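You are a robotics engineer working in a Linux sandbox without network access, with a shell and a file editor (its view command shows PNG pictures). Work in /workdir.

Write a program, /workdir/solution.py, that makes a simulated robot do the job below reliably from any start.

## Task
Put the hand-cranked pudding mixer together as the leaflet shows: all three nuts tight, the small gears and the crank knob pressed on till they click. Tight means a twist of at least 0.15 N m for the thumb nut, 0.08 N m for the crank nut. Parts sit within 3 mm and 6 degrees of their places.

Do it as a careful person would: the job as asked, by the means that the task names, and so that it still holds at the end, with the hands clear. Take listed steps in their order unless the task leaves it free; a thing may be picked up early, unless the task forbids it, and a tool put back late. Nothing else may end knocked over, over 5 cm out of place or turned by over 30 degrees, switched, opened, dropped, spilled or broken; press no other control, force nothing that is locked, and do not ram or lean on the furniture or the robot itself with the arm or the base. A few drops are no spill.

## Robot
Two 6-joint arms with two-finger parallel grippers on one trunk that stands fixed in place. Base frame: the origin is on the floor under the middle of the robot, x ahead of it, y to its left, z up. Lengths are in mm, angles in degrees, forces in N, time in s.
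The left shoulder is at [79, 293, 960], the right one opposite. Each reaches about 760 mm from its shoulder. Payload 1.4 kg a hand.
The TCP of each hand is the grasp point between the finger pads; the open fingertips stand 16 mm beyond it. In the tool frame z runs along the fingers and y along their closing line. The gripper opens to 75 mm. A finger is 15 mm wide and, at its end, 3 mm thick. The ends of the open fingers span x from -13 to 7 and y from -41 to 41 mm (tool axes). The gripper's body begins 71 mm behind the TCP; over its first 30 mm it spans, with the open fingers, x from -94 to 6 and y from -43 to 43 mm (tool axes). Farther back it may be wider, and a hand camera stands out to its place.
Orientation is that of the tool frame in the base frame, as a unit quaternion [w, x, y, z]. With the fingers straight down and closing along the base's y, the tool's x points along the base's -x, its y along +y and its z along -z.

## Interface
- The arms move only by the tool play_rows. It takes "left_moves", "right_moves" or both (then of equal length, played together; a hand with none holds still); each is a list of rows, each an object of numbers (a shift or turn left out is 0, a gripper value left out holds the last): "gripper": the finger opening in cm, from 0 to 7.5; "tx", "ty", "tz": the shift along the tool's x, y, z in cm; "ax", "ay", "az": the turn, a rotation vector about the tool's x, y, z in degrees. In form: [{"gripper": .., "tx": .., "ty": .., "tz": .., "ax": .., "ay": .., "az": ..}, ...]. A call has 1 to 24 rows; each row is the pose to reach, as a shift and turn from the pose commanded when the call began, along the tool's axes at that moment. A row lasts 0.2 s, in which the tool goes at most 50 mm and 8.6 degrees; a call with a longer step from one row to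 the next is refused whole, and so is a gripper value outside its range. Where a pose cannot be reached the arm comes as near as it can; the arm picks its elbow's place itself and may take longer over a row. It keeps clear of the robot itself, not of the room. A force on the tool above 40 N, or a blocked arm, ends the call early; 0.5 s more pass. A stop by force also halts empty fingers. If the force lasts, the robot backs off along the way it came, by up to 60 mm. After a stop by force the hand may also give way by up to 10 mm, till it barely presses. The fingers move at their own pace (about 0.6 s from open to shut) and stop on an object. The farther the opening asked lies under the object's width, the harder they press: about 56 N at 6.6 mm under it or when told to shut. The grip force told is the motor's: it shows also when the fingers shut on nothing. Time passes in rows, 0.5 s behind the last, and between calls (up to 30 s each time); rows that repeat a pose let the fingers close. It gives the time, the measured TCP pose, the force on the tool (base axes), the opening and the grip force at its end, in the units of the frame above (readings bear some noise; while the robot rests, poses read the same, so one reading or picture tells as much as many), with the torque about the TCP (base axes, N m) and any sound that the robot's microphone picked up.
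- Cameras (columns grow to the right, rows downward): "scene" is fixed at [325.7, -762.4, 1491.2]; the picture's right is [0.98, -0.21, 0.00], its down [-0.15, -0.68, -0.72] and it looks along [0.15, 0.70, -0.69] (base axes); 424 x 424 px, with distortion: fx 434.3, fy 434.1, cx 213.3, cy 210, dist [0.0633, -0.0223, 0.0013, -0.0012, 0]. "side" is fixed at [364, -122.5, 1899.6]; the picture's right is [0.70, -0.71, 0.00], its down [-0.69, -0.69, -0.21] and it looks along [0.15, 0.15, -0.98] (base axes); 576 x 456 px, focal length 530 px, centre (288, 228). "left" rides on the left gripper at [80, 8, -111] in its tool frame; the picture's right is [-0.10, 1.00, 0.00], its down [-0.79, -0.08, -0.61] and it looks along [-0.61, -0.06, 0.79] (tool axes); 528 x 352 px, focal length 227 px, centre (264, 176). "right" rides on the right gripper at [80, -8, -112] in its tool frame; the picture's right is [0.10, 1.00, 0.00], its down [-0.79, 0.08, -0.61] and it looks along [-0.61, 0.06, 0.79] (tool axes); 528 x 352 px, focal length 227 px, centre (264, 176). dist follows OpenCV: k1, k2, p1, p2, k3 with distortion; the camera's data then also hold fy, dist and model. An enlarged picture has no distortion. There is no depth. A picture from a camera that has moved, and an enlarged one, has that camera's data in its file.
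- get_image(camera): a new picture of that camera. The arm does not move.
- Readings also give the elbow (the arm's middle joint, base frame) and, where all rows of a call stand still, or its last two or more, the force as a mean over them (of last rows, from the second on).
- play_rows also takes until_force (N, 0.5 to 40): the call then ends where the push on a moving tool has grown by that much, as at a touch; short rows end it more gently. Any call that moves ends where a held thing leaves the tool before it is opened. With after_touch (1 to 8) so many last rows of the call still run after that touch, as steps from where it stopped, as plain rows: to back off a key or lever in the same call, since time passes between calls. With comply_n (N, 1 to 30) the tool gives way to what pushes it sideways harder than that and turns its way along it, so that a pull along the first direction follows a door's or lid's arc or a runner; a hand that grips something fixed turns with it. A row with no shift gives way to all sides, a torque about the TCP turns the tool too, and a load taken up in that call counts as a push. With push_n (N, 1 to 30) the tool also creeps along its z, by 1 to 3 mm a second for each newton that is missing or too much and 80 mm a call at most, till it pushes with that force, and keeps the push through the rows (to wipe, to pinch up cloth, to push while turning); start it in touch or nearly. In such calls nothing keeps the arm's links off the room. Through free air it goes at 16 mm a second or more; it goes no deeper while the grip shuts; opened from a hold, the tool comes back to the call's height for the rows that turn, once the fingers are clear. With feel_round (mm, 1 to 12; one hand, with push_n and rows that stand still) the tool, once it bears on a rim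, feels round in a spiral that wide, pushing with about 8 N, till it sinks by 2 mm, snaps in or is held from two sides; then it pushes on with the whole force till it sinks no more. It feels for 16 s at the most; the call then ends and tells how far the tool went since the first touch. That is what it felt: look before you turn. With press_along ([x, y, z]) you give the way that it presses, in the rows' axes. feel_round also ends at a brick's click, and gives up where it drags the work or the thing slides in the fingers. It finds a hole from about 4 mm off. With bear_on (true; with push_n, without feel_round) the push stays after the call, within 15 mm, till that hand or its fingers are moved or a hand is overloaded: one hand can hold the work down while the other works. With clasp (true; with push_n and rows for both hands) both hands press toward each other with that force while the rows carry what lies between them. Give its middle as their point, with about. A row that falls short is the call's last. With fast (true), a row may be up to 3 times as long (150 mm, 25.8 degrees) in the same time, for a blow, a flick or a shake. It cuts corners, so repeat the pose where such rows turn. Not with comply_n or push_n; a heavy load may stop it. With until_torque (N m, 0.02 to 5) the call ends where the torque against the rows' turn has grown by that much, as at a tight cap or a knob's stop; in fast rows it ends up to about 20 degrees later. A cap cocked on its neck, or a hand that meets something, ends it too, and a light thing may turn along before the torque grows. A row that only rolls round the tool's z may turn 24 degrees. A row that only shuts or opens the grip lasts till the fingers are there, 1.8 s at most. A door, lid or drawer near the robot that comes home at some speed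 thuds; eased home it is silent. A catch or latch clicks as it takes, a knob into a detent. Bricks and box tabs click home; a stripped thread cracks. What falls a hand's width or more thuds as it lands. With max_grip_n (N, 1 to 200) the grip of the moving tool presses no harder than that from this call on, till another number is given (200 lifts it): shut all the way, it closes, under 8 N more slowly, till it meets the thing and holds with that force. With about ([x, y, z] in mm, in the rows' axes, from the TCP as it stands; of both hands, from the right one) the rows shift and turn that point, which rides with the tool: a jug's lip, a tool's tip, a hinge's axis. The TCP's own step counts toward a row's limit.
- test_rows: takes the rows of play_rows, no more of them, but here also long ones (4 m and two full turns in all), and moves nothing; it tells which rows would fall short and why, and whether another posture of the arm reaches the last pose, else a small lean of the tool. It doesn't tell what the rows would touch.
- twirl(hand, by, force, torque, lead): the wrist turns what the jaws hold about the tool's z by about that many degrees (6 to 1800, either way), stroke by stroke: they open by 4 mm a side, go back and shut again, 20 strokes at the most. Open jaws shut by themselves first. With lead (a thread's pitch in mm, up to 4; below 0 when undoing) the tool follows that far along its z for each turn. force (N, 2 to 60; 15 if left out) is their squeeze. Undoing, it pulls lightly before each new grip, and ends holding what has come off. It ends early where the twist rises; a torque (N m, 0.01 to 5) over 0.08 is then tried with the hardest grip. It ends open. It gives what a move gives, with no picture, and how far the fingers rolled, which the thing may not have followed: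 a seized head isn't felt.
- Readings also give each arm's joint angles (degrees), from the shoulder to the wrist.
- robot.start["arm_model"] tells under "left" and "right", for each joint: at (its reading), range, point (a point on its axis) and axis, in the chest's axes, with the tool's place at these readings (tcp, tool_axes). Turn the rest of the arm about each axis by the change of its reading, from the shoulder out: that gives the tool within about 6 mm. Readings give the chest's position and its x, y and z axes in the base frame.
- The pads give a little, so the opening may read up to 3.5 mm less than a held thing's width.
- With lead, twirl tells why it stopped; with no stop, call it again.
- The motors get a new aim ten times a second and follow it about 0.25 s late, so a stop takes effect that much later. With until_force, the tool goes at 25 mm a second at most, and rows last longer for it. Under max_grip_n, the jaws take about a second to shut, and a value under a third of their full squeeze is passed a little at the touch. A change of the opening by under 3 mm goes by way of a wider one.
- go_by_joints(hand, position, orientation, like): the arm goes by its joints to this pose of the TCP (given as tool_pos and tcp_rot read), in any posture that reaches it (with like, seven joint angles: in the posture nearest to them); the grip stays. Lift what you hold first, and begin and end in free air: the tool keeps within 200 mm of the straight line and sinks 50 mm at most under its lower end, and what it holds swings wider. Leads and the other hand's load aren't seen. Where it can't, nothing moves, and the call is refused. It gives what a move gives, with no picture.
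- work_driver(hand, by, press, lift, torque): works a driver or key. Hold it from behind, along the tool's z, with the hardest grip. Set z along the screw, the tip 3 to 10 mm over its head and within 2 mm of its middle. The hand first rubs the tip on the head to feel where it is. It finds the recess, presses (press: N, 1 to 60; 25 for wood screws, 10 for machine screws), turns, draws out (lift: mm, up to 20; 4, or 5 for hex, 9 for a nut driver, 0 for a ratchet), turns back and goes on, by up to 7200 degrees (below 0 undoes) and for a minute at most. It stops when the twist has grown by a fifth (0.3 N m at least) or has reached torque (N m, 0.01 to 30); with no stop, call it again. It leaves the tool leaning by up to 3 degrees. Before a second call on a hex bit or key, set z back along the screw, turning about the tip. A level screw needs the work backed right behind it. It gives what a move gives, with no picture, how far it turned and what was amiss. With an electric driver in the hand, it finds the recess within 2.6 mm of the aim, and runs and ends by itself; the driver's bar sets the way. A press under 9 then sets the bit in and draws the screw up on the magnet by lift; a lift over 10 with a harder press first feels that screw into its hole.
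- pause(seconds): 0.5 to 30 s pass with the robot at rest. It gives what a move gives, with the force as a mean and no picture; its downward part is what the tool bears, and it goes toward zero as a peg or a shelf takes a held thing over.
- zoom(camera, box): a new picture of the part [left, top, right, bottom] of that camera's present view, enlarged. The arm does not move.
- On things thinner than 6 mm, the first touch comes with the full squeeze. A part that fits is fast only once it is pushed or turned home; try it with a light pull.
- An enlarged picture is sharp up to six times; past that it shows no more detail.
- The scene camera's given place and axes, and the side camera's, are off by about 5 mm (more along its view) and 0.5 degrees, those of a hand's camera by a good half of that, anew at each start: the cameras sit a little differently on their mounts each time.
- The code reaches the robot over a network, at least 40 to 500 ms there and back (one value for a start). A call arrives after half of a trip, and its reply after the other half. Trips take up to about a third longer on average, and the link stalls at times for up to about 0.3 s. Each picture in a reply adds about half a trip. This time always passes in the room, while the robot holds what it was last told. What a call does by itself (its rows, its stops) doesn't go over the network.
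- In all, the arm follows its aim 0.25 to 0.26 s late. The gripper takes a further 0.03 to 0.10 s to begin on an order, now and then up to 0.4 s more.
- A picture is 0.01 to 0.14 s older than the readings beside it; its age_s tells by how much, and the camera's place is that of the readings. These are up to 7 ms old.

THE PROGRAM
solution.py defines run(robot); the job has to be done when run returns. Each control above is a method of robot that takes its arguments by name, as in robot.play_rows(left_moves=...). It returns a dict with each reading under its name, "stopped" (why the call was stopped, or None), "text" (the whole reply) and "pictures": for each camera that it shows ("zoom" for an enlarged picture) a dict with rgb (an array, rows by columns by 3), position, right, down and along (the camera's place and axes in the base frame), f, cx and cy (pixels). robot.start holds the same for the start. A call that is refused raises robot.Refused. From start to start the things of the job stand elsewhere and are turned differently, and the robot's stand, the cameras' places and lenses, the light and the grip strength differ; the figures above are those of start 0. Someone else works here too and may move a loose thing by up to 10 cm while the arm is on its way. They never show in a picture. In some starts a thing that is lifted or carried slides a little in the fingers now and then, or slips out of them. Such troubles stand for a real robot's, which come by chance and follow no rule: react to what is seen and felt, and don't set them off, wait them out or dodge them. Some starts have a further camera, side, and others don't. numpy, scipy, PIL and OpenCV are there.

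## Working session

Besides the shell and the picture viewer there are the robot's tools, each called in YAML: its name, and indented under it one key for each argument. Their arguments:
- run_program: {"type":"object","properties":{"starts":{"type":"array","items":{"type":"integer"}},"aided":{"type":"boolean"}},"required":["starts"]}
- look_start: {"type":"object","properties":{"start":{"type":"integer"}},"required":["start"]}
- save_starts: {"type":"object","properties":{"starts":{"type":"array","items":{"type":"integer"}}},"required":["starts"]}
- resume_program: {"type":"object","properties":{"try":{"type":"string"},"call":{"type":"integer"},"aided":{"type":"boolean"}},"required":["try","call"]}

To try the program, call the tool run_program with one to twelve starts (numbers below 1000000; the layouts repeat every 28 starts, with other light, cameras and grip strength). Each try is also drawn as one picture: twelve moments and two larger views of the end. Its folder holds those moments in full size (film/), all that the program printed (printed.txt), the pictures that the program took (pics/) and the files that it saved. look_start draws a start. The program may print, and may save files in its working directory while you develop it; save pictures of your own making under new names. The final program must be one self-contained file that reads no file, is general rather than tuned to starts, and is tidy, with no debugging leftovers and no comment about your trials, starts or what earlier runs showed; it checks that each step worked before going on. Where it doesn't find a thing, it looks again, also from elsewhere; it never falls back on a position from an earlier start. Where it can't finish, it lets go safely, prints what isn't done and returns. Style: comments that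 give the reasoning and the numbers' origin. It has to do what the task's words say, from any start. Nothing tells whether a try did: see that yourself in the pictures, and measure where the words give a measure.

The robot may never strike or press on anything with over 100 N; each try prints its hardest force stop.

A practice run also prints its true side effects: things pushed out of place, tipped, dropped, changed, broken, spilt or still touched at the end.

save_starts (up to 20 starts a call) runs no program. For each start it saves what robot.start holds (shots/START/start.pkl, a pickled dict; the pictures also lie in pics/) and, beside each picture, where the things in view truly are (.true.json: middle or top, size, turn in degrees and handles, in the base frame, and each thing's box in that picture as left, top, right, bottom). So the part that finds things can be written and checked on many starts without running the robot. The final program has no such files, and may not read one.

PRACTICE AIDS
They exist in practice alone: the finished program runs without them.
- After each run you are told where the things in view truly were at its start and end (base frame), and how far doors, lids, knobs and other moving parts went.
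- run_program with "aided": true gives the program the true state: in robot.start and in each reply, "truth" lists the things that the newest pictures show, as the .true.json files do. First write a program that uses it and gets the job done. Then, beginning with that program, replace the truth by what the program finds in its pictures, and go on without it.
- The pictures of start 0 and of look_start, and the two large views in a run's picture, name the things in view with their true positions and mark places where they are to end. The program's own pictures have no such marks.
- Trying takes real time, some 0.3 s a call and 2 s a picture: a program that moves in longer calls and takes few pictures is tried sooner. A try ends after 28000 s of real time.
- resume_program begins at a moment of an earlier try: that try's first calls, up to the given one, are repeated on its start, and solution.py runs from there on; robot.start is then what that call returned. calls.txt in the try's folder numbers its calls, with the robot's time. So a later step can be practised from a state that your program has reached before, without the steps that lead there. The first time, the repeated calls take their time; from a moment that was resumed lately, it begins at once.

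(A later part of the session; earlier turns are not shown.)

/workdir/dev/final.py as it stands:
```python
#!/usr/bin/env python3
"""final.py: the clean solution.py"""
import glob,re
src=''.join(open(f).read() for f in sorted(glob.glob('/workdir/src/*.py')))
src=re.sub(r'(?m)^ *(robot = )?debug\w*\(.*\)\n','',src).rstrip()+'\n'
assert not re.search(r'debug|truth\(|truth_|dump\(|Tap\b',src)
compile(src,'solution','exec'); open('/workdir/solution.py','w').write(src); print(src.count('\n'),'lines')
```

```bash
cd /workdir && cat src/85_mixer.py
```

```text
# ======================================================================================
# Putting the mixer together
# ======================================================================================

class Step:
    """One picture of the leaflet. The seats are poses on the bowl, or on the part `on`.

    Heights over the seat, from the parts' sizes: at `arrival` the part first comes alongside
    something, at `entry` it meets its pin, and a nut comes to `rest` on its thread. It passes what is
    alongside `swerve` mm farther out. A part that goes on two pins has them `span` mm from its middle."""

    def __init__(self, kind, seats, entry, arrival=0, on=None, swerve=0, span=0, clicks=False,
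                 rest=0, pitch=0, torque=0):
        self.kind, self.seats, self.entry, self.arrival = kind, seats, entry, max(entry, arrival)
        self.on, self.swerve, self.span, self.clicks = on, swerve, span, clicks
        self.rest, self.pitch, self.torque = rest, pitch, torque

    def has_started(self, offset):
        """Whether a part at this offset from its seat is on its pin, or on both."""
        height = offset[2] + self.span * abs(math.radians(offset[4]))
        return height < max(self.entry - 3, (self.entry + self.rest) / 2)


def pair(x, z):
    return [pose([x, 0, z]), pose([-x, 0, z])]


# The torques are a third over those asked for; at about 0.25 N m the bowl would turn on the table.
STEPS = (
    Step(BEATER, pair(SOCKET, 7), entry=20, arrival=83),
    Step(BRIDGE, [pose([0, 0, 90])], entry=22, span=STUD),
    Step(THUMB_NUT, pair(STUD, 98), entry=14, rest=7.5, pitch=1.25, torque=0.2),
    Step(SMALL_GEAR, pair(SOCKET, 98), entry=13, clicks=True),
    Step(LARGE_GEAR, [pose([0, 0, 98])], entry=45.5),
    Step(COVER, [pose([0, 0, 98])], entry=12, arrival=46, span=PIN),
    Step(CRANK, [pose([0, 0, 24.5])], entry=9.5, arrival=21, on=LARGE_GEAR),
    Step(CRANK_NUT, [pose([0, 0, 133.4])], entry=10.1, rest=6.1, pitch=1.0, torque=0.11),
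    Step(KNOB, [pose([THROW, 0, 7.8])], entry=15, on=CRANK, clicks=True),
    Step(LID, [upright([0, 0, 84.5], yaw) for yaw in (0, 180)], entry=5.5, arrival=37, swerve=3),
)


class Fitter(Handler):

    def seats_of(self, step):
        """The step's seats in the bowl's frame. The gears may have turned, so a part that bears one is looked at."""
        if not step.on:
            return step.seats
        bearer = next(thing for thing in self.mounted if thing.kind is step.on)
        arm = self.find_mixer()
        view = arm.close_up(apply(bearer.T, at_height(ring(2 * bearer.kind.extent), 20)), 3)
        found = self.search(view, bearer, 2, 180)
        debug("bearer", round(found.score, 2), gap(found.T, bearer.T))
        if found.score > 0.4:
            bearer.T = levelled(bearer.T, yaw_of(found.T))
        on_bowl = inv(self.bowl.T) @ bearer.T
        # Of a hexagon's six ways, this is the one along the bridge.
        return [levelled(on_bowl, wrap(yaw_of(on_bowl), bearer.kind.period)) @ seat for seat in step.seats]

    def is_on_mixer(self, thing):
        x, y, z = apply(inv(self.bowl.T) @ thing.T, thing.kind.middle)
        return z > 70 or math.hypot(x, y) < 70

    def fetch(self, kind, seats, rise):
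        """Take a part of that kind so that it can be brought down on one of the seats from `rise` mm
        above. Where that is much more awkward than it need be, the part is first moved to a handier
        spot; the crank, the lids and what is pressed on bear that least. Returns the arm and the seat."""
        self.shift_mixer(levelled(self.bowl.T))     # any lean that was seen is the arm's error in that posture
        for hop in range(5):
            goals, options = spun([self.bowl.T @ seat for seat in seats], kind.spins), []
            things = [thing for thing in self.loose() if thing.kind is kind]
            # One that has caught on its way to a seat would be in the way of the other.
            things = [thing for thing in things if self.is_on_mixer(thing)] or things
            any_grip = sorted((Move(grip.cost, arm, grip) for arm in self.arms for grip in grips_of(kind, False)),
                              key=lambda take: take.cost)
            ideal = bringing(any_grip, goals, rise, self.relief(things))
            if not ideal:
                self.workplace = None
                break
            for thing in things:
                takes = self.takes(thing)
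                move = bringing(takes, goals, rise, self.relief([thing]))
                options += [(move.cost - (takes[0].cost - takes[0].grip.cost) / 1.5, move, thing)] if move else []
            cost, move, thing = min(options, key=lambda option: option[0], default=(99, None, None))
            if cost < ideal.cost + {CRANK: 2.5, LID: 2.5, SMALL_GEAR: 3.5, KNOB: 3.5}.get(kind, 5) + 3 * hop:
                debug("FETCH", kind.name, thing.T[:3, 3].round(), move.arm.name, move.grip.tilt, round(move.cost, 1), round(ideal.cost, 1))
                return move.arm, levelled(inv(self.bowl.T) @ self.take_for(thing, move))
            thing = thing or min(things, key=lambda thing: reach_of(self.arms, thing.T[:3, 3])[1])
            self.set_aside(thing, goals[0][:3, 3], None if kind.spins is ANY else functools.partial(turn_left, goals))
        raise Trouble(f"no hand can bring the {kind.name} to its place")

    def offset(self, T, seat):
        """The shift and turn of pose T from a seat, along the bowl's axes."""
        return gap(inv(self.bowl.T) @ T, seat)

    def lower(self, arm, seat, above, pace=2.0):
        """Go down to `above` mm over the seat, and see where the held part has got to. The arm gives
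        way by about 1 mm to the newton, so aiming too low presses only lightly."""
        arm.move(shifted(self.bowl.T @ seat, above * UP) @ inv(arm.hold), pace)
        return self.sight_offset(arm, seat)

    def sight_offset(self, arm, seat):
        self.sight_both(arm)
        debug("  at", self.offset(arm.T @ arm.hold, seat), "F", arm.force, "true", truth_near(self, arm.held.kind, seat))
        return self.offset(arm.T @ arm.hold, seat)

    def wiggle(self, arm):
        """Rock and twist the held part under the present push, by some 3 mm at its rim."""
        swing = min(math.degrees(3.4 / arm.held.kind.extent), 8)
        part, tool = arm.T @ arm.hold, arm.T
        moves = [np.r_[1.5 * heading(phase), min(swing, 2) * heading(phase + 90) + swing * heading(phase / 2)[1] * UP]
                 for phase in range(0, 721, 40)]
        arm.play([nudged(arm.aim, gap(nudged(part, move) @ inv(arm.hold), tool)) for move in moves] + [arm.aim],
                 until_force=20)

    def press_home(self, arm, seat, step):
        """Bring a part that has started on its pin all the way down. Returns whether it got there."""
        def is_home(offset):
            return offset[2] - step.rest < 1.8 and (norm(offset[3:5]) < 2.5 or step.kind.extent < 30)

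        if step.clicks:
            for force in (4, 8, 14, 20):
                if not arm.clicked:
                    arm.play([arm.aim] * 5, push_n=force, press_along=(-UP @ arm.T[:3, :3]).round(3).tolist())
                    debug("  push", force, arm.force)
            return arm.clicked or self.sight_offset(arm, seat)[2] < 0.8
        offset = self.offset(arm.T @ arm.hold, seat)
        seat = shifted(seat, offset[:3] * [1, 1, 0])        # the pin now guides it
        for _ in range(10):
            # In stages, so that it presses with no more than about 12 N where it catches on the way.
            before, offset = offset[2], self.lower(arm, seat, max(offset[2] - 10, step.rest - 4), 3)
            if not is_home(offset) and offset[2] > before - 6:
                self.wiggle(arm)
                offset = self.sight_offset(arm, seat)
                if not is_home(offset) and offset[2] > before - 2:
                    return False
            if is_home(offset):
                return True
        return False

    def hook_on(self, arm, seat, step, attempt):
        """Start the crank on its hexagon, which has no lead-in and 0.3 mm of play.

        Tipped by 10 degrees and set 3.5 mm toward its low side, the hole takes in a side of the
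        hexagon even from 2 mm off. Drawn back under a light touch, its walls lead the rest in.
        Friction and the arm's give hold the crank back, so the hand aims far past the middle, and shakes."""
        def tipped(way, slide, aside=0.0, tip=10.0):
            return seat @ pose(slide * heading(way) + aside * heading(way + 90), rot(tip * heading(way + 90)))

        def tool(way, slide, aside, tip, above):
            return shifted(self.bowl.T @ tipped(way, slide, aside, tip), (step.entry + above) * UP) @ inv(arm.hold)

        def shake(start, end):
            """From one (slide, aside, tip, height) to another, swaying sideways and up and down."""
            arm.play([arm.aim_for(tool(way, *(start + (end - start) * min(k / 8, 1) + min(k / 8, 1) * np.array(
                [0, 4 * heading(45 * k)[1], 0, 1.5 * heading(60 * k)[1]])))) for k in range(1, 25)])
            return self.sight_offset(arm, seat)

        # A hand that presses gives way outward, so the draw goes that way too. The low side can't be
        # that of the crank's own arm, which would touch the cover.
        ways = [way for way in range(60, 360, 60) if all(arm.joints_for(tool(way, slide, 0, 10, above)) is not None
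                                                         for slide, above in ((4, 12), (-12, -5)))]
        ways.sort(key=lambda way: -heading(way) @ apply(inv(self.bowl.T @ seat), arm.linkage.base))
        way = (ways + [180, 120])[attempt % 2]
        draw = -(self.bowl.T @ seat)[:3, :3] @ heading(way)
        self.align(arm, tipped(way, 3.5), step.entry + 5, 1 if attempt else 2, draw)
        arm.play([arm.aim_for(tool(way, 3.5, 0, 10, above)) for above in (3, 1, -1, -2.5, -2.5)])
        now, goal = np.array([3.5, 0, 10, -2.5]), np.array([-8, 0, 10, -3.5])
        for _ in range(4):
            offset, now = shake(now, goal), goal
            slide, aside, _ = rot([0, 0, -yaw_of(seat) - way]) @ offset[:3]
            debug("HOOK", way, arm.grip.tilt, now, round(slide, 1), round(aside, 1), round(offset[2], 1))
            if step.has_started(offset) or slide < -2 or abs(aside) > 2.5:
                break
            # Short of the middle it needs a harder draw; at the middle, less tip and more weight.
            goal = now + ([-3.5, -1.5 * aside, 0, 0] if slide > 0.8 else [0, -1.5 * aside, -3, -1.5])
        level = [now[0], now[1], 0, -7]
        ease = np.r_[np.linspace(now, level, 8), np.linspace(level, [0, 0, 0, -7], 8)]
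        arm.play([arm.aim_for(tool(way, *numbers)) for numbers in ease])
        return self.sight_offset(arm, seat)

    def insert(self, arm, seat, step, away):
        """Put the held part on its pin; where it lands on top, lift it and aim again.

        A pin takes a part from about 1 mm off, and sight may err as much. `odds` tells, for each
        offset as seen, how likely it is to be the true place; each miss lowers it there."""
        shifts = np.stack(np.meshgrid(np.arange(-4, 4.1, 0.25), np.arange(-4, 4.1, 0.25), [0.0]), -1)[:, :, 0]
        odds = (1 + (shifts ** 2).sum(2) / 2.5) ** -2
        arm.clicked = False
        for attempt in range(9):
            # The part lands within 0.75 mm (three cells) of its aim.
            shift = shifts.reshape(-1, 3)[cv2.GaussianBlur(odds, (0, 0), 3).argmax()]
            if step.kind is CRANK:
                offset = landed = self.hook_on(arm, seat, step, attempt)
            else:
                self.align(arm, shifted(seat, shift), step.entry + 5, 1 if attempt else 2, away)
                offset = landed = self.lower(arm, shifted(seat, shift), step.entry - 6.5) + np.r_[shift, 0, 0, 0]
                if not step.has_started(offset):
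                    self.wiggle(arm)
                    offset = self.sight_offset(arm, seat)
                    debug("WIGGLE", step.has_started(offset))
            if step.has_started(offset) and self.press_home(arm, seat, step):
                debug("ON", step.kind.name, attempt)
                return
            debug("STUCK", attempt, shift[:2], landed[:2])
            for missed in (shift, landed):      # under the push it may have slid from the one to the other
                odds *= 1 - 0.6 * np.exp(-((shifts[..., :2] - missed[:2]) ** 2).sum(2) / 1.3)
            clear = step.entry + 5 - self.offset(arm.T @ arm.hold, seat)[2]
            free = shifted(arm.aim, step.swerve * away)
            arm.play([free] * 2 + between(free, shifted(free, (clear + arm.read[2, 3] - arm.aim[2, 3]) * UP), 4))
        raise Trouble(f"the {step.kind.name} does not go on")

    def sight_seated(self, arm, thing, seats, sure=0.4):
        """Look for a part where it is thought to be, and at those poses on the bowl. Returns whether it is there."""
        starts = [thing.T] + [self.bowl.T @ seat for seat in seats]
        view = arm.close_up(np.concatenate([apply(T, thing.shape.corners) for T in starts]), 6)
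        blockers = self.blockers(view, thing.T[:3, 3], [thing])
        fits = [fit([view], thing.shape, T, [1, 1, 3, 2, 2, 4], blockers, reach) for T in starts for reach in (1.5, 3)]
        best = max(fits, key=lambda found: found.score)
        debug("SEATED", thing.kind.name, round(best.score, 2), self.offset(best.T, seats[0]), "true", truth_near(self, thing.kind, seats[0]))
        if best.score > sure:
            thing.T = best.T
        return best.score > sure

    def sits_right(self, thing, seat, step):
        """Sight errs by up to 1.5 mm and a degree; a part that has caught stands 5 mm or more too high."""
        heights = apply(inv(self.bowl.T @ seat) @ thing.T, thing.kind.rim)[:, 2] - step.rest
        return heights.mean() < 2.8 and heights.max() < 4.5

    def check_seated(self, arm, thing, seat, step):
        homes = [levelled(shifted(seat, step.rest * UP), yaw_of(inv(self.bowl.T) @ thing.T))]
        if not (self.sight_mixer([arm.picture()]) and self.sight_seated(arm, thing, homes)
                or self.sight_seated(self.find_mixer(), thing, homes)):
            self.lose(thing)
            raise Trouble(f"the {thing.kind.name} is not to be seen in its place")
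        if not self.sits_right(thing, seat, step):
            raise Trouble(f"the {thing.kind.name} does not sit right")

    def count_as_mounted(self, thing, seat, above):
        yaw = yaw_of(inv(self.bowl.T) @ thing.T) if thing.kind.extent < 60 else None
        thing.T = self.bowl.T @ levelled(shifted(seat, above * UP), yaw)
        self.mounted.append(thing)
        self.failed = []

    def free_seats(self, step):
        taken = [apply(inv(self.bowl.T) @ thing.T, thing.kind.middle)
                 for thing in self.mounted if thing.kind is step.kind]
        return [seat for seat in self.seats_of(step)
                if all(norm(apply(seat, step.kind.middle) - middle) > 30 for middle in taken)]

    def review(self, step):
        """A part that was lost over the mixer may have come to rest on its own pin."""
        def is_seen(turn):
            arm = self.look_from_above(apply(thing.T, kind.middle), turn, (220, 280, 360))
            if arm:
                self.sight_mixer([arm.picture()])
            return arm and self.sight_seated(arm, thing, poses, 0.5)

        kind = step.kind
        was_near = self.last_seen is not None and norm((self.last_seen - self.bowl.T[:3, 3])[:2]) < 170
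        if not was_near or kind not in self.missing():
            return
        spins = set(np.arange(5) * kind.period / 5 if kind.period < 180 else kind.spins)
        for seat in self.free_seats(step):
            thing = Thing(kind, self.bowl.T @ seat)
            poses = spun([shifted(seat, above * UP) for above in np.arange(0, step.entry + 3, 4)], spins)
            if is_seen(-50) and is_seen(50):
                debug("REVIEW", kind.name, self.offset(thing.T, seat))
                self.things.append(thing)
                if self.sits_right(thing, seat, step) and not step.clicks:      # a click can't be seen
                    self.count_as_mounted(thing, seat, np.clip(self.offset(thing.T, seat)[2], 0, step.rest))
                return

    def mount(self, step):
        """Fetch a part of the step and put it on a free seat."""
        arm, seat = self.fetch(step.kind, self.free_seats(step), step.arrival + 16)
        self.failed.append((arm, arm.grip.tilt))        # until the part is on
        thing, passing = arm.held, seat @ pose([0, step.swerve, 0])
        away = (self.bowl.T @ seat)[:3, 1] * (step.swerve > 0)
        if step.kind is BRIDGE:     # once over its place it hides the ears, so these are first seen from aside
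            passing = min((seat @ pose([0, y, 0]) for y in (-45, 45)),
                          key=lambda T: norm((self.bowl.T @ T)[:3, 3] - arm.linkage.base))
        self.go(arm, shifted(self.bowl.T @ passing, (step.arrival + 12) * UP) @ inv(arm.hold))
        if step.kind is BRIDGE:
            self.align(arm, passing, step.entry + 8, 1)
        if step.arrival > step.entry:
            self.align(arm, passing, step.arrival + 6, 1, away)
            arm.move(shifted(self.bowl.T @ passing, (step.entry + 10) * UP) @ inv(arm.hold), 6)
        try:
            self.insert(arm, seat, step, away)
        except MISHAPS:
            if not arm.clicked:     # what has clicked is home and fast, and must not be pulled at
                raise
        if step.swerve:     # drawn against the bowl's rim, a lid finds its middle
            arm.move(shifted(self.bowl.T @ passing, -UP) @ inv(arm.hold), 1.5)
        self.let_go(arm)
        if not arm.clicked:
            self.check_seated(arm, thing, seat, step)
        self.count_as_mounted(thing, seat, step.rest)

    # ---- nuts ----

    def winding(self, seat, kind):
        """The arm, its grip and the longest run of the hand's headings in which it can hold a nut on its stud."""
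        self.shift_mixer(levelled(self.bowl.T))
        relief, best = self.relief(), None
        for tilt in (0, 10, 20, 30):
            grip = Grip(kind, 1, 0, tilt, 10)
            for arm in self.arms:
                out = self.bowl.T[:3] @ seat[:, 3] - arm.linkage.base
                yaws, middle = [], math.degrees(math.atan2(out[1], out[0]))
                for yaw in middle + np.arange(-120, 121, 10):
                    tool = levelled(self.bowl.T @ seat, yaw) @ inv(grip.hold)
                    fits = strain(arm, tool, grip.gape, relief) is not None and all(
                        arm.joints_for(shifted(tool, up * UP), 6) is not None for up in (0, 30))
                    yaws = yaws + [yaw] if fits else []
                    if len(yaws) > 3 and (not best or len(yaws) - tilt / 4 > best[0]):
                        best = len(yaws) - tilt / 4, arm, grip, yaws[-1], yaws[0]
        if not best:
            raise Trouble(f"no hand can turn the {kind.name}")
        return best[1:]

    def wind(self, nut, step):
        """Screw a nut that rests on its thread down and tight, stroke by stroke, looking after each."""
        seat = min(step.seats, key=lambda seat: norm(self.offset(nut.T, seat)[:3]))
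        arm, grip, first, last = self.winding(seat, nut.kind)
        debug("WIND", arm.name, grip.tilt, round(first - last))

        def tool(yaw, above):
            return shifted(levelled(self.bowl.T @ seat, yaw), above * UP) @ inv(grip.hold)

        def sweep(a, b, above, pace, **options):
            aims = [arm.aim]
            for yaw in np.linspace(a, b, math.ceil(abs(b - a) / pace) + 2)[1:]:
                aims += between(aims[-1], arm.aim_for(tool(yaw, above)), 20)
            stopped = arm.play(aims[1:], **options)
            return stopped, (a + b) / 2 + wrap(yaw_of(arm.T @ grip.hold) - (a + b) / 2)

        def look():
            if not self.sight_mixer([arm.picture()]):
                raise Trouble("the bowl is not where it was")
            if not self.look_at(arm, nut, 2):
                self.lose(nut)
                raise Trouble(f"the {nut.kind.name} is no longer on its stud")
            seen = self.offset(nut.T, seat)[2]
            nut.T = shifted(levelled(self.bowl.T @ seat, yaw_of(nut.T)), max(seen, 0) * UP)
            return seen

        def stroke(height, angle, pace, squeeze, torque):
            """Returns whether the twist has risen by that torque, and the nut's height."""
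            arm.play([arm.aim], 0, max_grip_n=squeeze)
            stopped, yaw = sweep(first, first - angle, height - 3, pace, until_torque=torque)
            debug("  stroke", round(first - yaw), bool(stopped), arm.opening, arm.reply[arm.name + "_moment"], (stopped or "")[25:60])
            height = max(height - step.pitch * (first - yaw) / 360, 0)
            arm.play([arm.aim], grip.gape)
            sweep(yaw, first, height, 7)
            arm.settle()
            nut.T = shifted(levelled(self.bowl.T @ seat, yaw_of(nut.T)), height * UP)
            height = look()
            debug("  height", round(height, 1), truth_near(self, nut.kind, seat))
            return "torque" in (stopped or ""), height

        self.go(arm, tool(first, step.rest + 20), grip.gape)
        arm.approach(tool(first, step.rest + 20))
        height = look()
        arm.move(tool(first, height), pace=6)
        # Twice the strokes that the thread needs. The soft grip slips before the bowl would turn.
        stops = 0
        for _ in range(math.ceil(720 * step.rest / step.pitch / (first - last)) + 6):
            before = self.bowl.T
            stopped, height = stroke(height, *((20, 2, 30, step.torque) if stops else (first - last, 7, 14, 0.08)))
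            stopped |= bool(stops) and abs(gap(self.bowl.T, before)[5]) > 3
            # It is down if it stops less than 3.5 mm up, which is twice what sight may err by.
            stops = stops + 1 if stopped and height < 3.5 else 0
            if stops == 3:
                nut.tight = True
                break
        arm.play(arm.line(arm.aim_for(tool(first, 25)), 8), max_grip_n=200)
        if not nut.tight:
            raise Trouble(f"the {nut.kind.name} does not get tight")

    # ---- the crank's turn ----

    def square_crank(self):
        """Turn the crank back along the bridge, if the work on it or beside it has turned it."""
        for attempt in range(8):
            seat = self.seats_of(next(step for step in STEPS if step.kind is KNOB))[0]
            askew = wrap(yaw_of(seat), 180)
            debug("ASKEW", round(askew, 1))
            if abs(askew) < 2.5 + 0.3 * attempt:        # 6 degrees are allowed
                return
            self.turn_crank(seat, -np.clip(askew, -18, 18))
        raise Trouble("the crank does not stay along the bridge")

    def turn_crank(self, seat, angle):
        """Fingers that shut gently along the knob's circle bring it to the middle between them."""
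        knob = next(thing for thing in self.mounted if thing.kind is KNOB)
        knob.T, goal = self.bowl.T @ seat, upright([0, 0, 0], angle) @ seat
        takes = [take for take in takings(self.arms, KNOB, self.bowl.T @ goal, self.relief([knob]))
                 if abs(take.grip.hold[1, 1]) > 0.8]
        if not takes:
            raise Trouble("no hand can turn the crank")
        take = min(takes, key=lambda take: take.cost - 10 * abs(take.grip.hold[1, 1]))
        arm = take.arm

        def tool(above):
            return shifted(self.bowl.T @ goal, above * UP) @ inv(take.grip.hold)

        self.go(arm, tool(25), 70)
        arm.approach(tool(25))
        self.sight_mixer([arm.picture()])
        arm.approach(tool(22))
        arm.move(tool(3), pace=8)
        arm.play([arm.aim] * 2, 0, max_grip_n=10)
        arm.play([arm.aim] * 2, take.grip.gape, max_grip_n=200)
        knob.T = self.bowl.T @ goal
        self.withdraw(arm, 25)

    # ---- the whole job ----

    def stand_all_up(self):
        for _ in range(6):
            fallen = [thing for thing in self.loose() if thing.kind.lean]
            if not fallen:
                return
            self.stand_up(fallen[0])
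        raise Trouble("a part does not stay upright")

    def do(self, step):
        """Whatever is left of a step."""
        while True:
            if self.workplace is None:
                self.bring_bowl()
            self.stand_all_up()
            done = [thing for thing in self.mounted if thing.kind is step.kind]
            slack = [thing for thing in done if step.pitch and not thing.tight]
            if slack:
                self.wind(slack[0], step)
            elif len(done) < len(step.seats):
                self.mount(step)
            else:
                return self.square_crank() if step.kind in (KNOB, LID) else None
            debug_dump(self, step.kind.name.replace(" ", "") + str(len(done)) + "t" * bool(slack))

    def still_holds(self, arm):
        """After a stop, let the fingers come to rest: the part may have slipped out of them."""
        arm.rest()
        arm.adrift = True
        arm.settle()
        if arm.held and arm.opening < 4:
            arm.held.T = arm.T @ arm.hold
            self.lose(arm.held)
            arm.held = None
        return arm.held

    def free_hand(self):
        """Leave the busy hand empty and clear of things."""
        arm = self.busy
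        if not self.still_holds(arm):
            arm.play([arm.aim] * 2, min(arm.opening + 12, 75), max_grip_n=200)
            return self.withdraw(arm, 30)
        try:
            self.lift(arm)
            self.sight_held(arm, arm.close_up(apply(arm.T @ arm.hold, arm.held.shape.corners), 20))
            self.put_away(arm)
        except Trouble:
            thing = self.still_holds(arm)
            if thing:       # rather than drag it about, set it on whatever is under it
                drop = self.relief([thing]).room(apply(arm.T, body_of(arm)), 0)
                arm.move(shifted(arm.T, -max(drop, 0) * UP), 5, until_force=12)
                self.let_go(arm)
                self.lose(thing)
            raise

    def persist(self, step):
        """Do a step; after any trouble, take stock and go on from there."""
        searches = 0
        for attempt in range(12):
            try:
                if attempt:
                    self.free_hand()
                    self.find_mixer()
                    if self.workplace is not None and not self.at_workplace():
                        self.workplace = None
                    self.review(step)
                # What is not needed yet may still turn up once other things have been moved.
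                if self.must_search or step.kind in self.missing():
                    self.find_missing()
                    debug_survey(self)
                if step.kind not in self.missing():
                    return self.do(step)
                searches += 1
            except MISHAPS as trouble:
                print(f"Trying again: {trouble}.")
                debug_trouble(self, trouble)
            if searches == 2:
                raise Trouble(f"a {step.kind.name} is not to be found")
        raise Trouble("it went wrong too often")
```

```bash
cd /workdir && python3 dev/final.py && python3 dev/lint.py; wc solution.py; sed -n 1,520p solution.py
```

```text
2975 lines
unused globals ['run']
unused attrs set()
unused total in add
  2975  19486 152892 solution.py
"""Put the hand-cranked pudding mixer together.

The arms are soft and their readings are some millimetres and degrees off, while a pin takes a part
from about 1 mm off. So all the work is done by sight: the parts' edges are fitted to the pictures of
the hand cameras, and a held part and its seat are measured in the same picture.

1. Each arm looks at the bowl from six postures, which gives its own errors (Lookout.learn_arms).
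2. The hand cameras go over the table and find all the things (Lookout.find_missing).
3. The bowl is slid to where upright fingers can turn its nuts (Handler.bring_bowl).
4. The leaflet's steps (STEPS) are done in their order. Each part is fetched, put on its pin, pressed
   home and looked at; a nut is then wound tight (Fitter.mount, Fitter.wind).

Whatever does not look or feel right raises Trouble. The hand is then freed, the mixer and any lost
part are looked for anew, a fallen part is stood up, and the step goes on from there (Fitter.persist).
"""

import copy
import functools
import math
import re

import cv2
import numpy as np
from scipy.optimize import linprog
from scipy.spatial import ConvexHull
from scipy.spatial.transform import Rotation

# ======================================================================================
# Poses: 4 x 4 matrices, mm and degrees
# ======================================================================================

UP = np.array([0.0, 0.0, 1.0])


def rot(vector):
    """Rotation matrix of a rotation vector in degrees."""
    return cv2.Rodrigues(np.radians(np.asarray(vector, float)))[0]


def rot_vector(R):
    return np.degrees(Rotation.from_matrix(R[:3, :3]).as_rotvec())


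def pose(place=(0, 0, 0), R=None):
    T = np.eye(4)
    T[:3, 3] = place
    if R is not None:
        T[:3, :3] = R
    return T


def upright(place, yaw=0.0):
    return pose(place, rot([0, 0, yaw]))


def inv(T):
    return pose(-T[:3, :3].T @ T[:3, 3], T[:3, :3].T)


def apply(T, points):
    return np.asarray(points, float) @ T[:3, :3].T + T[:3, 3]


def shifted(T, shift):
    return pose(T[:3, 3] + shift, T[:3, :3])


def nudged(T, step):
    """T shifted by step[:3] and turned about its own origin by step[3:] (outer axes)."""
    return pose(T[:3, 3] + step[:3], rot(step[3:]) @ T[:3, :3])


def gap(A, B):
    """The step for which nudged(B, step) is A."""
    return np.r_[A[:3, 3] - B[:3, 3], rot_vector(A[:3, :3] @ B[:3, :3].T)]


def yaw_of(T):
    return math.degrees(math.atan2(T[1, 0], T[0, 0]))


def lean_of(T):
    return math.degrees(math.acos(np.clip(T[2, 2], -1, 1)))


def levelled(T, yaw=None):
    return upright(T[:3, 3], yaw_of(T) if yaw is None else yaw)


def settled(T):
    """Pose T made level, unless it leans by more than a fit errs."""
    return T if lean_of(T) > 2.5 else levelled(T)


def wrap(angle, period=360.0):
    return (angle + period / 2) % period - period / 2


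def heading(angle):
    return np.array([math.cos(math.radians(angle)), math.sin(math.radians(angle)), 0.0])


def norm(vector):
    return float(np.linalg.norm(vector))


def lengths(vectors):
    return np.sqrt(np.einsum("...i,...i", vectors, vectors))


def unit(vectors):
    return vectors / (lengths(vectors)[..., None] + 1e-12)


# ======================================================================================
# Shapes: the edges that a thing shows, and the convex solids with which it hides edges
# ======================================================================================

def ring(radius, count=24, at=(0, 0), start=0.0):
    angles = np.radians(start) + np.arange(count) * 2 * math.pi / count
    return np.c_[np.cos(angles), np.sin(angles)] * radius + at


def cog(count, *corners):
    """Outline with `count` teeth, each made of corners (radius, degrees from the tooth's middle)."""
    return np.array([radius * heading(k * 360 / count + angle)[:2] for k in range(count) for radius, angle in corners])


def box(x0, x1, y0, y1):
    return np.array([[x0, y0], [x1, y0], [x1, y1], [x0, y1]], float)


def at_height(outline, z):
    return np.c_[outline, np.full(len(outline), z)]


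class Shape:
    """Origin: the middle of the foot; z up. `pitch` is the spacing of the edge samples."""

    SKIN = 0.25     # solids are shrunk by this, so that they don't hide their own edges

    def __init__(self, pitch=1.0):
        self.pitch = pitch
        self.points, self.tangents, self.weights = np.zeros((0, 3)), np.zeros((0, 3)), np.zeros(0)
        self.rods = []          # round bodies: their outline depends on the view
        self.shoulders = []     # rounded top edges: likewise
        self.solids = []        # the planes of each
        self.balls = np.zeros((0, 4))       # the middle and the radius of a ball round each
        self.hulls = []         # the corners of each convex piece that the hand must keep clear of
        self.corners = np.zeros((0, 3))
        self.decks = []         # the corners of each level face that is wide enough for a part to lie on

    def _add(self, points, tangents, weight):
        self.points = np.r_[self.points, points]
        self.tangents = np.r_[self.tangents, np.broadcast_to(unit(tangents), points.shape)]
        self.weights = np.r_[self.weights, np.full(len(points), weight)]

    def _steps(self, length, least=1, pitch=None):
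        count = max(least, round(length / (pitch or self.pitch)))
        return (np.arange(count)[:, None] + 0.5) / count

    def line(self, a, b, weight=1.0):
        a, b = np.array(a, float), np.array(b, float)
        self._add(a + self._steps(norm(b - a)) * (b - a), b - a, weight)

    def loop(self, outline, z, weight=1.0):
        corners = at_height(outline, z)
        for a, b in zip(corners, np.roll(corners, -1, 0)):
            self.line(a, b, weight)

    def circle(self, radius, z, at=(0, 0), weight=1.0, arc=(0, 360)):
        span = math.radians(arc[1] - arc[0])
        angles = math.radians(arc[0]) + span * self._steps(span * radius, 16)[:, 0]
        c, s = np.cos(angles), np.sin(angles)
        self._add(at_height(np.c_[c, s] * radius + at, z), np.c_[-s, c, 0 * c], weight)

    def solid(self, corners):
        planes = np.unique(ConvexHull(corners).equations.round(5), axis=0)
        planes[:, 3] += self.SKIN
        middle = (corners.min(0) + corners.max(0)) / 2
        self.solids.append(planes)
        self.balls = np.r_[self.balls, [[*middle, lengths(corners - middle).max()]]]
        self.bulk(corners)

    def bulk(self, corners):
        """A convex piece that is in the hand's way, but hides nothing."""
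        self.hulls.append(corners)
        self.corners = np.r_[self.corners, corners]

    def prism(self, outline, z0, z1, top=1.0, foot=0.5, side=0.5, filled=True):
        """An outline drawn upward; the numbers weigh its edges (0 leaves them out)."""
        for z, weight in ((z1, top), (z0, foot)):
            if weight:
                self.loop(outline, z, weight)
        for corner in outline if side else ():
            self.line([*corner, z0], [*corner, z1], side)
        if filled:
            self.solid(np.r_[at_height(outline, z0), at_height(outline, z1)])
            self.decks += [at_height(outline, z1)] * bool(np.ptp(outline, axis=0).min() > 45)

    def cone(self, r0, z0, r1, z1, at=(0, 0), top=1.0, foot=0.5, side=1.0, filled=True):
        for radius, z, weight in ((r1, z1, top), (r0, z0, foot)):
            if weight:
                self.circle(radius, z, at, weight)
        if side:
            self.rod([*at, z0], r0, [*at, z1], r1, side)
        if filled:
            count = 32 if r0 > 10 else 16
            self.solid(np.r_[at_height(ring(r0, count, at), z0), at_height(ring(r1, count, at), z1)])

    def rod(self, a, ra, b, rb, weight=1.0):
        self.rods.append((np.array(a, float), ra, np.array(b, float), rb, weight))

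    def shoulder(self, radius, z, rounding, at=(0, 0)):
        """The rounded edge of an upright round body with its top at z."""
        self.shoulders.append((np.array([*at, z - rounding]), radius - rounding, rounding))
        self.cone(radius, z - rounding, radius - 0.6 * rounding, z, at, top=0, foot=0, side=0)

    def edges(self, eye):
        """Points, tangents and weights of all edges as seen from `eye` (own frame)."""
        points, tangents, weights = [self.points], [self.tangents], [self.weights]
        for a, ra, b, rb, weight in self.rods:
            length = norm(b - a)
            axis = (b - a) / length
            along = (eye - a) @ axis
            toward = eye - a - along * axis
            cosine = (ra + (rb - ra) * along / length) / (norm(toward) + 1e-9)
            if abs(cosine) > 0.95:      # seen end-on, it has no straight outline
                continue
            toward = unit(toward)
            steps = self._steps(length, 3)
            for sine in np.array([1, -1]) * math.sqrt(1 - cosine ** 2):
                out = cosine * toward + sine * np.cross(axis, toward)
                p, q = a + ra * out, b + rb * out
                points.append(p + steps * (q - p))
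                tangents.append(np.tile(unit(q - p), (len(steps), 1)))
                weights.append(np.full(len(steps), weight))
        for middle, radius, rounding in self.shoulders:
            sight = unit(middle - eye)
            angles = math.atan2(sight[1], sight[0]) + (self._steps(3 * (radius + rounding), 8) - 0.5) * math.pi
            out = np.c_[np.cos(angles), np.sin(angles), 0 * angles]
            normals = unit(abs(sight[2]) * out + (out @ sight)[:, None] * UP)      # at right angles to the sight
            points.append(middle + radius * out + rounding * normals)
            tangents.append(np.cross(normals, sight))
            weights.append(np.ones(len(out)))
        return np.concatenate(points), unit(np.concatenate(tangents)), np.concatenate(weights)

    def hides(self, eye, points, grow=0.0):
        """Which of the points lie behind or in the solids, seen from `eye` (own frame)."""
        hidden = np.zeros(len(points), bool)
        rays, middles = points - eye, self.balls[:, :3] - eye
        along = middles @ unit(rays).T
        nearest = np.clip(along, 0, lengths(rays))
        grazes = nearest * (2 * along - nearest) > (lengths(middles) ** 2 - (self.balls[:, 3] + 2 * grow) ** 2)[:, None]
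        for k in np.flatnonzero(grazes.any(1)):
            planes, near = self.solids[k], np.flatnonzero(grazes[k] & ~hidden)
            rate = planes[:, :3] @ rays[near].T + 1e-9
            cross = (grow - planes[:, 3] - planes[:, :3] @ eye)[:, None] / rate
            hidden[near] = np.where(rate < 0, cross, 0).max(0) < np.where(rate > 0, cross, 1).min(0)
        return hidden


class Group:
    """Several (shape, pose) members that act as one shape."""

    pitch, decks = 1.5, ()

    def __init__(self, members):
        self.members = members
        self.hulls = [apply(T, corners) for shape, T in members for corners in shape.hulls]
        self.corners = np.concatenate(self.hulls)

    def edges(self, eye):
        parts = []
        for shape, T in self.members:
            points, tangents, weights = shape.edges(apply(inv(T), eye))
            parts.append((apply(T, points), tangents @ T[:3, :3].T, weights))
        return tuple(map(np.concatenate, zip(*parts)))

    def hides(self, eye, points, grow=0.0):
        return np.any([shape.hides(apply(inv(T), eye), apply(inv(T), points), grow) for shape, T in self.members], 0)


def finger_shape(opening, edges=True):
    """Both fingers and the gripper's body in the tool frame, as measured in the hand cameras."""
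    shape = Shape()
    # (z, thickness) of a finger's outer edge on the camera's side; (z, x) of its far edge.
    outer = ((14.5, 2.97), (8, 4.11), (0, 5.49), (-8, 6.86), (-13, 7.93), (-30, 14.92), (-47, 21.91))
    far = ((14, -3.7), (8, -10.8), (2, -17.7), (-4, -22.7), (-10, -27.7), (-18, -34.2), (-26, -40.5),
           (-34, -47.6))
    for side in (-1, 1):
        def at(x, out, z):
            return [x, side * (opening / 2 + out), z]

        if edges:
            front = [at(5.8 + 0.0106 * (16 - z), thick, z) for z, thick in outer]
            back = [at(x, 0.045 * (16 - z) - 0.39, z) for z, x in far]
            for chain in (front, back) if opening > 35 else (front,):
                for a, b in zip(chain, chain[1:]):
                    shape.line(a, b)
            shape.line(at(5.3, 0.6, 16), at(5.3, 1.8, 16), 6)
        else:
            cuts = [[at(x, out, z) for x, out in ((6.3, -0.3), (6.3, thick), (end, inner), (end, inner + 3))]
                    for z, thick, end, inner in ((16.3, 2.8, -3, -0.3), (0, 5.6, -20, 0), (-12, 7.7, -30, 0.5),
                                                 (-50, 23.5, -62, 2), (-70, 24, -90, 2))]
            for a, b in zip(cuts, cuts[1:]):
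                shape.solid(np.array(a + b))
    if not edges:
        shape.prism(box(-94, 2, -45, 45), -180, -66, top=0, foot=0, side=0)
    return shape


def lattice(low, high, pitch):
    """Points on the faces of a box."""
    axes = [np.linspace(a, b, max(2, math.ceil((b - a) / pitch) + 1)) for a, b in zip(low, high)]
    points = np.stack(np.meshgrid(*axes), -1).reshape(-1, 3)
    return points[((points == low) | (points == high)).any(1)]


@functools.lru_cache(None)
def hand_points(opening, side):
    """Points all over a hand (tool frame), to be kept clear of things."""
    parts = []
    for z in np.r_[16:-30:-3.5, -30:-75:-8]:
        far = np.interp(-z, [-16, -2, 18, 34, 55, 70], [-3, -18, -34, -48, -75, -92])
        thick = np.interp(-z, [-16, 13, 47, 70], [2.8, 8, 22, 24])
        for x in np.linspace(far, 6.3, math.ceil((6.3 - far) / (4 if z > -30 else 9)) + 1):
            parts += [[[x, way * (opening / 2 + out), z] for out in (0, thick / 2, thick) for way in (-1, 1)]]
    parts += [lattice([-94, -48, -101], [6, 48, -71], 10), lattice([-100, -32, -200], [-12, 32, -101], 14),
              lattice([-12, -5, -128], [80, 5, -117], 8) + [0, 4 * side, 0],      # the camera's stalk
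              lattice([-12, -12, -24], [12, 12, 0], 6) @ rot([0, -37.6, 0]).T + [80, 8 * side, -112]]
    return np.concatenate(parts)


# ======================================================================================
# The parts, measured in close pictures (mm). Each stands on z = 0; x is its long axis.
# ======================================================================================

TABLE = 720.0       # height of the table's top; the calibration ties each arm to it
# How far from the mixer's middle the studs, the beaters, the cover's pins and the crank's pin are.
STUD, SOCKET, PIN, THROW = 111.0, 36.0, 65.0, 50.3


def bowl_shape():
    shape = Shape(2.5)
    shape.cone(77.9, 6.4, 95.5, 90, filled=False)
    shape.circle(91.8, 90)
    shape.circle(74.3, 7.2)
    rings = [at_height(ring(radius, 32), z) for radius, z in ((77.9, 6.4), (95.5, 90), (75.8, 7.2), (92.8, 90))]
    for k in range(32):
        shape.solid(np.concatenate([points[[k - 1, k]] for points in rings]))
    shape.prism(ring(76, 32), 0, 7.2, top=0, foot=0, side=0)
    shape.pitch = 1.2
    for way in (-1, 1):
        socket, stud = (way * SOCKET, 0), (way * STUD, 0)
        shape.cone(8.9, 7.2, 8.9, 27.1, socket, foot=0.3)
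        shape.circle(5.6, 27.1, socket)
        shape.prism(box(way * 93.6, way * 125.7, -18.8, 18.8), 82.1, 89.3, top=0, foot=0, side=0)
        for z in (82.1, 89.3):
            shape.line([way * 125.7, -17, z], [way * 125.7, 17, z], 0.5)
            for y in (-18.8, 18.8):
                shape.line([way * 95.6, y, z], [way * 123.7, y, z], 0.5)
        shape.cone(3.8, 89.3, 3.8, 111, stud, top=0, foot=0)
        shape.circle(2.9, 112, stud, 0.5)
    return shape


def small_gear_shape():
    shape = Shape(0.7)
    teeth = cog(12, (10.9, -12), (13.45, -4), (13.45, 4), (10.9, 12))
    shape.prism(teeth, 0, 12, foot=0.3, side=0, filled=False)
    shape.cone(10.9, 0, 10.9, 12, top=0, foot=0, side=0)
    for tooth in teeth.reshape(12, 4, 2):
        shape.prism(tooth, 0, 12, top=0, foot=0, side=0)
        for corner in tooth[1:3]:
            shape.line([*corner, 0], [*corner, 12], 0.2)
    shape.cone(7.8, 12, 7.8, 16.2, top=0.3)
    shape.shoulder(7.8, 17, 0.8)
    return shape


def large_gear_shape():
    shape = Shape(0.9)
    teeth = cog(24, (23, 1.5), (25.5, 5.5), (25.5, 9.5), (23, 13.5))
    shape.prism(teeth, 0, 12, foot=0.3, side=0, filled=False)
    shape.cone(23.7, 0, 23.7, 12, top=0, foot=0, side=0)
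    shape.rod([0, 0, 0], 25.4, [0, 0, 12], 25.4)
    shape.cone(10, 12, 10, 24.5, top=0.5, foot=1)
    shape.prism(ring(9.3, 6, start=30), 24.5, 32.7, side=1)
    shape.loop(ring(7.85, 6, start=30), 34)
    shape.circle(4.2, 34, weight=2)
    return shape


def nut_shape(radius, height, bore):
    shape = Shape(0.6)
    flutes = cog(18, (1.021 * radius, 0), (0.979 * radius, 10))
    shape.prism(flutes, 3, height, foot=0.7, side=0, filled=False)
    for corner in flutes[::2]:
        shape.line([*corner, 3], [*corner, height], 0.15)
    shape.cone(0.99 * radius, 3, 0.99 * radius, height, top=0, foot=0, side=0)
    shape.circle(bore, height, weight=2)
    shape.cone(0.7 * radius, 0, 0.7 * radius, 3, top=0, foot=0, side=0)
    return shape


def knob_shape():
    shape = Shape(0.7)
    shape.cone(9, 0, 9, 15, top=0, foot=1)
    shape.cone(9, 15, 12, 22, top=0.5)
    shape.cone(12, 22, 12, 31.2, top=0, foot=0)
    shape.shoulder(12, 36, 4.8)
    return shape


def beater_shape():
    shape = Shape(1.2)
    shape.cone(4, 0, 4, 88, top=0)
    shape.cone(3, 90, 3, 101.3, top=0, foot=0)
    shape.cone(3, 101.3, 1.5, 104, foot=0)
    for k in range(4):
        bends = [out * heading(45 + 90 * k) + z * UP
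                 for out, z in ((4, 23.4), (25.1, 27.9), (28.2, 47.6), (16.2, 65.9), (4, 70.9))]
        for a, b in zip(bends, bends[1:]):
            shape.rod(a, 1.35, b, 1.35, 0.6)
    shape.bulk(np.r_[at_height(ring(29), 26), at_height(ring(29), 50)])
    shape.bulk(np.r_[at_height(ring(22), 50), at_height(ring(17.5), 66), at_height(ring(5), 70)])
    return shape


def bridge_shape():
    shape = Shape(1.5)
    shape.prism(box(-126, 126, -28, 28), 0, 8)
    shape.pitch = 0.8
    for way in (-1, 1):
        shape.circle(4.3, 8, (way * STUD, 0))
        shape.circle(4.2, 8, (way * SOCKET, 0))
        shape.cone(2.9, 8, 2.9, 20, (way * PIN, 0), top=0.5, foot=0.3, side=0.5)
    shape.cone(4, 8, 4, 42.5, top=0.3, foot=0.3, side=0.6)
    shape.cone(3, 42.5, 3, 53.5, top=0.6, foot=0)
    return shape


def cover_shape():
    shape = Shape(1.2)
    shape.prism(box(-55.6, 55.6, -29.5, 29.5), 0, 23)
    shape.circle(10.8, 23)
    for way in (-1, 1):
        shape.prism(box(way * 55.6, way * 73, -9, 9), 0, 4.6)
        shape.circle(3.75, 4.6, (way * PIN, 0))
    return shape


def crank_shape():
    shape = Shape(0.8)
    shape.cone(14.6, 0, 14.6, 8.5, top=0)
    shape.circle(14.6, 8.5, arc=(32, 328))
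    shape.loop(ring(9.65, 6, start=30), 8.5, 1.5)
    shape.prism(box(12.5, 59, -7.5, 7.5), 0, 7.8, top=0, foot=0, side=0)
    for z, weight in ((7.8, 1), (0, 0.5)):
        corners = at_height(box(12.5, 59, -7.5, 7.5), z)
        for a, b in zip(corners, corners[1:]):
            shape.line(a, b, weight)
    shape.cone(4, 7.8, 4, 21.5, (THROW, 0), top=0)
    shape.circle(3.1, 22.8, (THROW, 0))
    return shape


def lid_shape():
    """Its origin is the middle of its arc, which comes to lie over the middle of the bowl."""
    def segment(radius, y, count):
        angles = np.linspace(math.asin(y / radius), math.pi - math.asin(y / radius), count)
        return np.c_[np.cos(angles), np.sin(angles)] * radius

    shape = Shape(1.5)
    shape.prism(segment(98.2, 30.3, 33), 5.5, 8.1, side=0)
    shape.prism(segment(91, 33.4, 17), 0, 5.5, top=0, side=0)
    shape.pitch = 0.8
    shape.cone(7.8, 8.1, 7.8, 17.3, (0, 60), top=0, foot=1)
    shape.cone(9.8, 17.3, 9.8, 25, (0, 60), top=0, foot=1)
    shape.shoulder(9.8, 27.8, 2.8, (0, 60))
    return shape


def tray_shape():
    def outline(inset):
        return np.concatenate([ring(13 - inset, 16, (x * 124.5, y * 137), 90 * k)[:5]
                               for k, (x, y) in enumerate(((1, 1), (-1, 1), (-1, -1), (1, -1)))])

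    shape = Shape(4)
    outer, inner = outline(0), outline(6)
    shape.prism(outer, 0, 11, foot=1, side=0, filled=False)
    shape.loop(inner, 11, 0.5)
    shape.prism(inner, 0, 4, top=0, foot=0, side=0)
    for k in range(len(outer)):
        shape.bulk(np.r_[at_height(outer[[k - 1, k]], 12), at_height(inner[[k - 1, k]], 12)])
    return shape


def tube_shape():
    shape = Shape()
    shape.cone(9, 0, 9, 20)
    shape.circle(5.4, 20)
    return shape


def foot_shape(bore, collar=0):
    """What shows of a round part only when it has fallen over."""
    shape = Shape(0.6)
    shape.circle(bore, 0, weight=2)
    if collar:
        shape.cone(collar, 0, collar, 3, top=0.5, foot=1, filled=False)
    return shape


def evenly(outline, pitch):
    """Points along a closed outline, at most `pitch` apart."""
    return np.concatenate([np.linspace(a, b, math.ceil(norm(b - a) / pitch), endpoint=False)
                           for a, b in zip(outline, np.roll(outline, -1, 0))])
```

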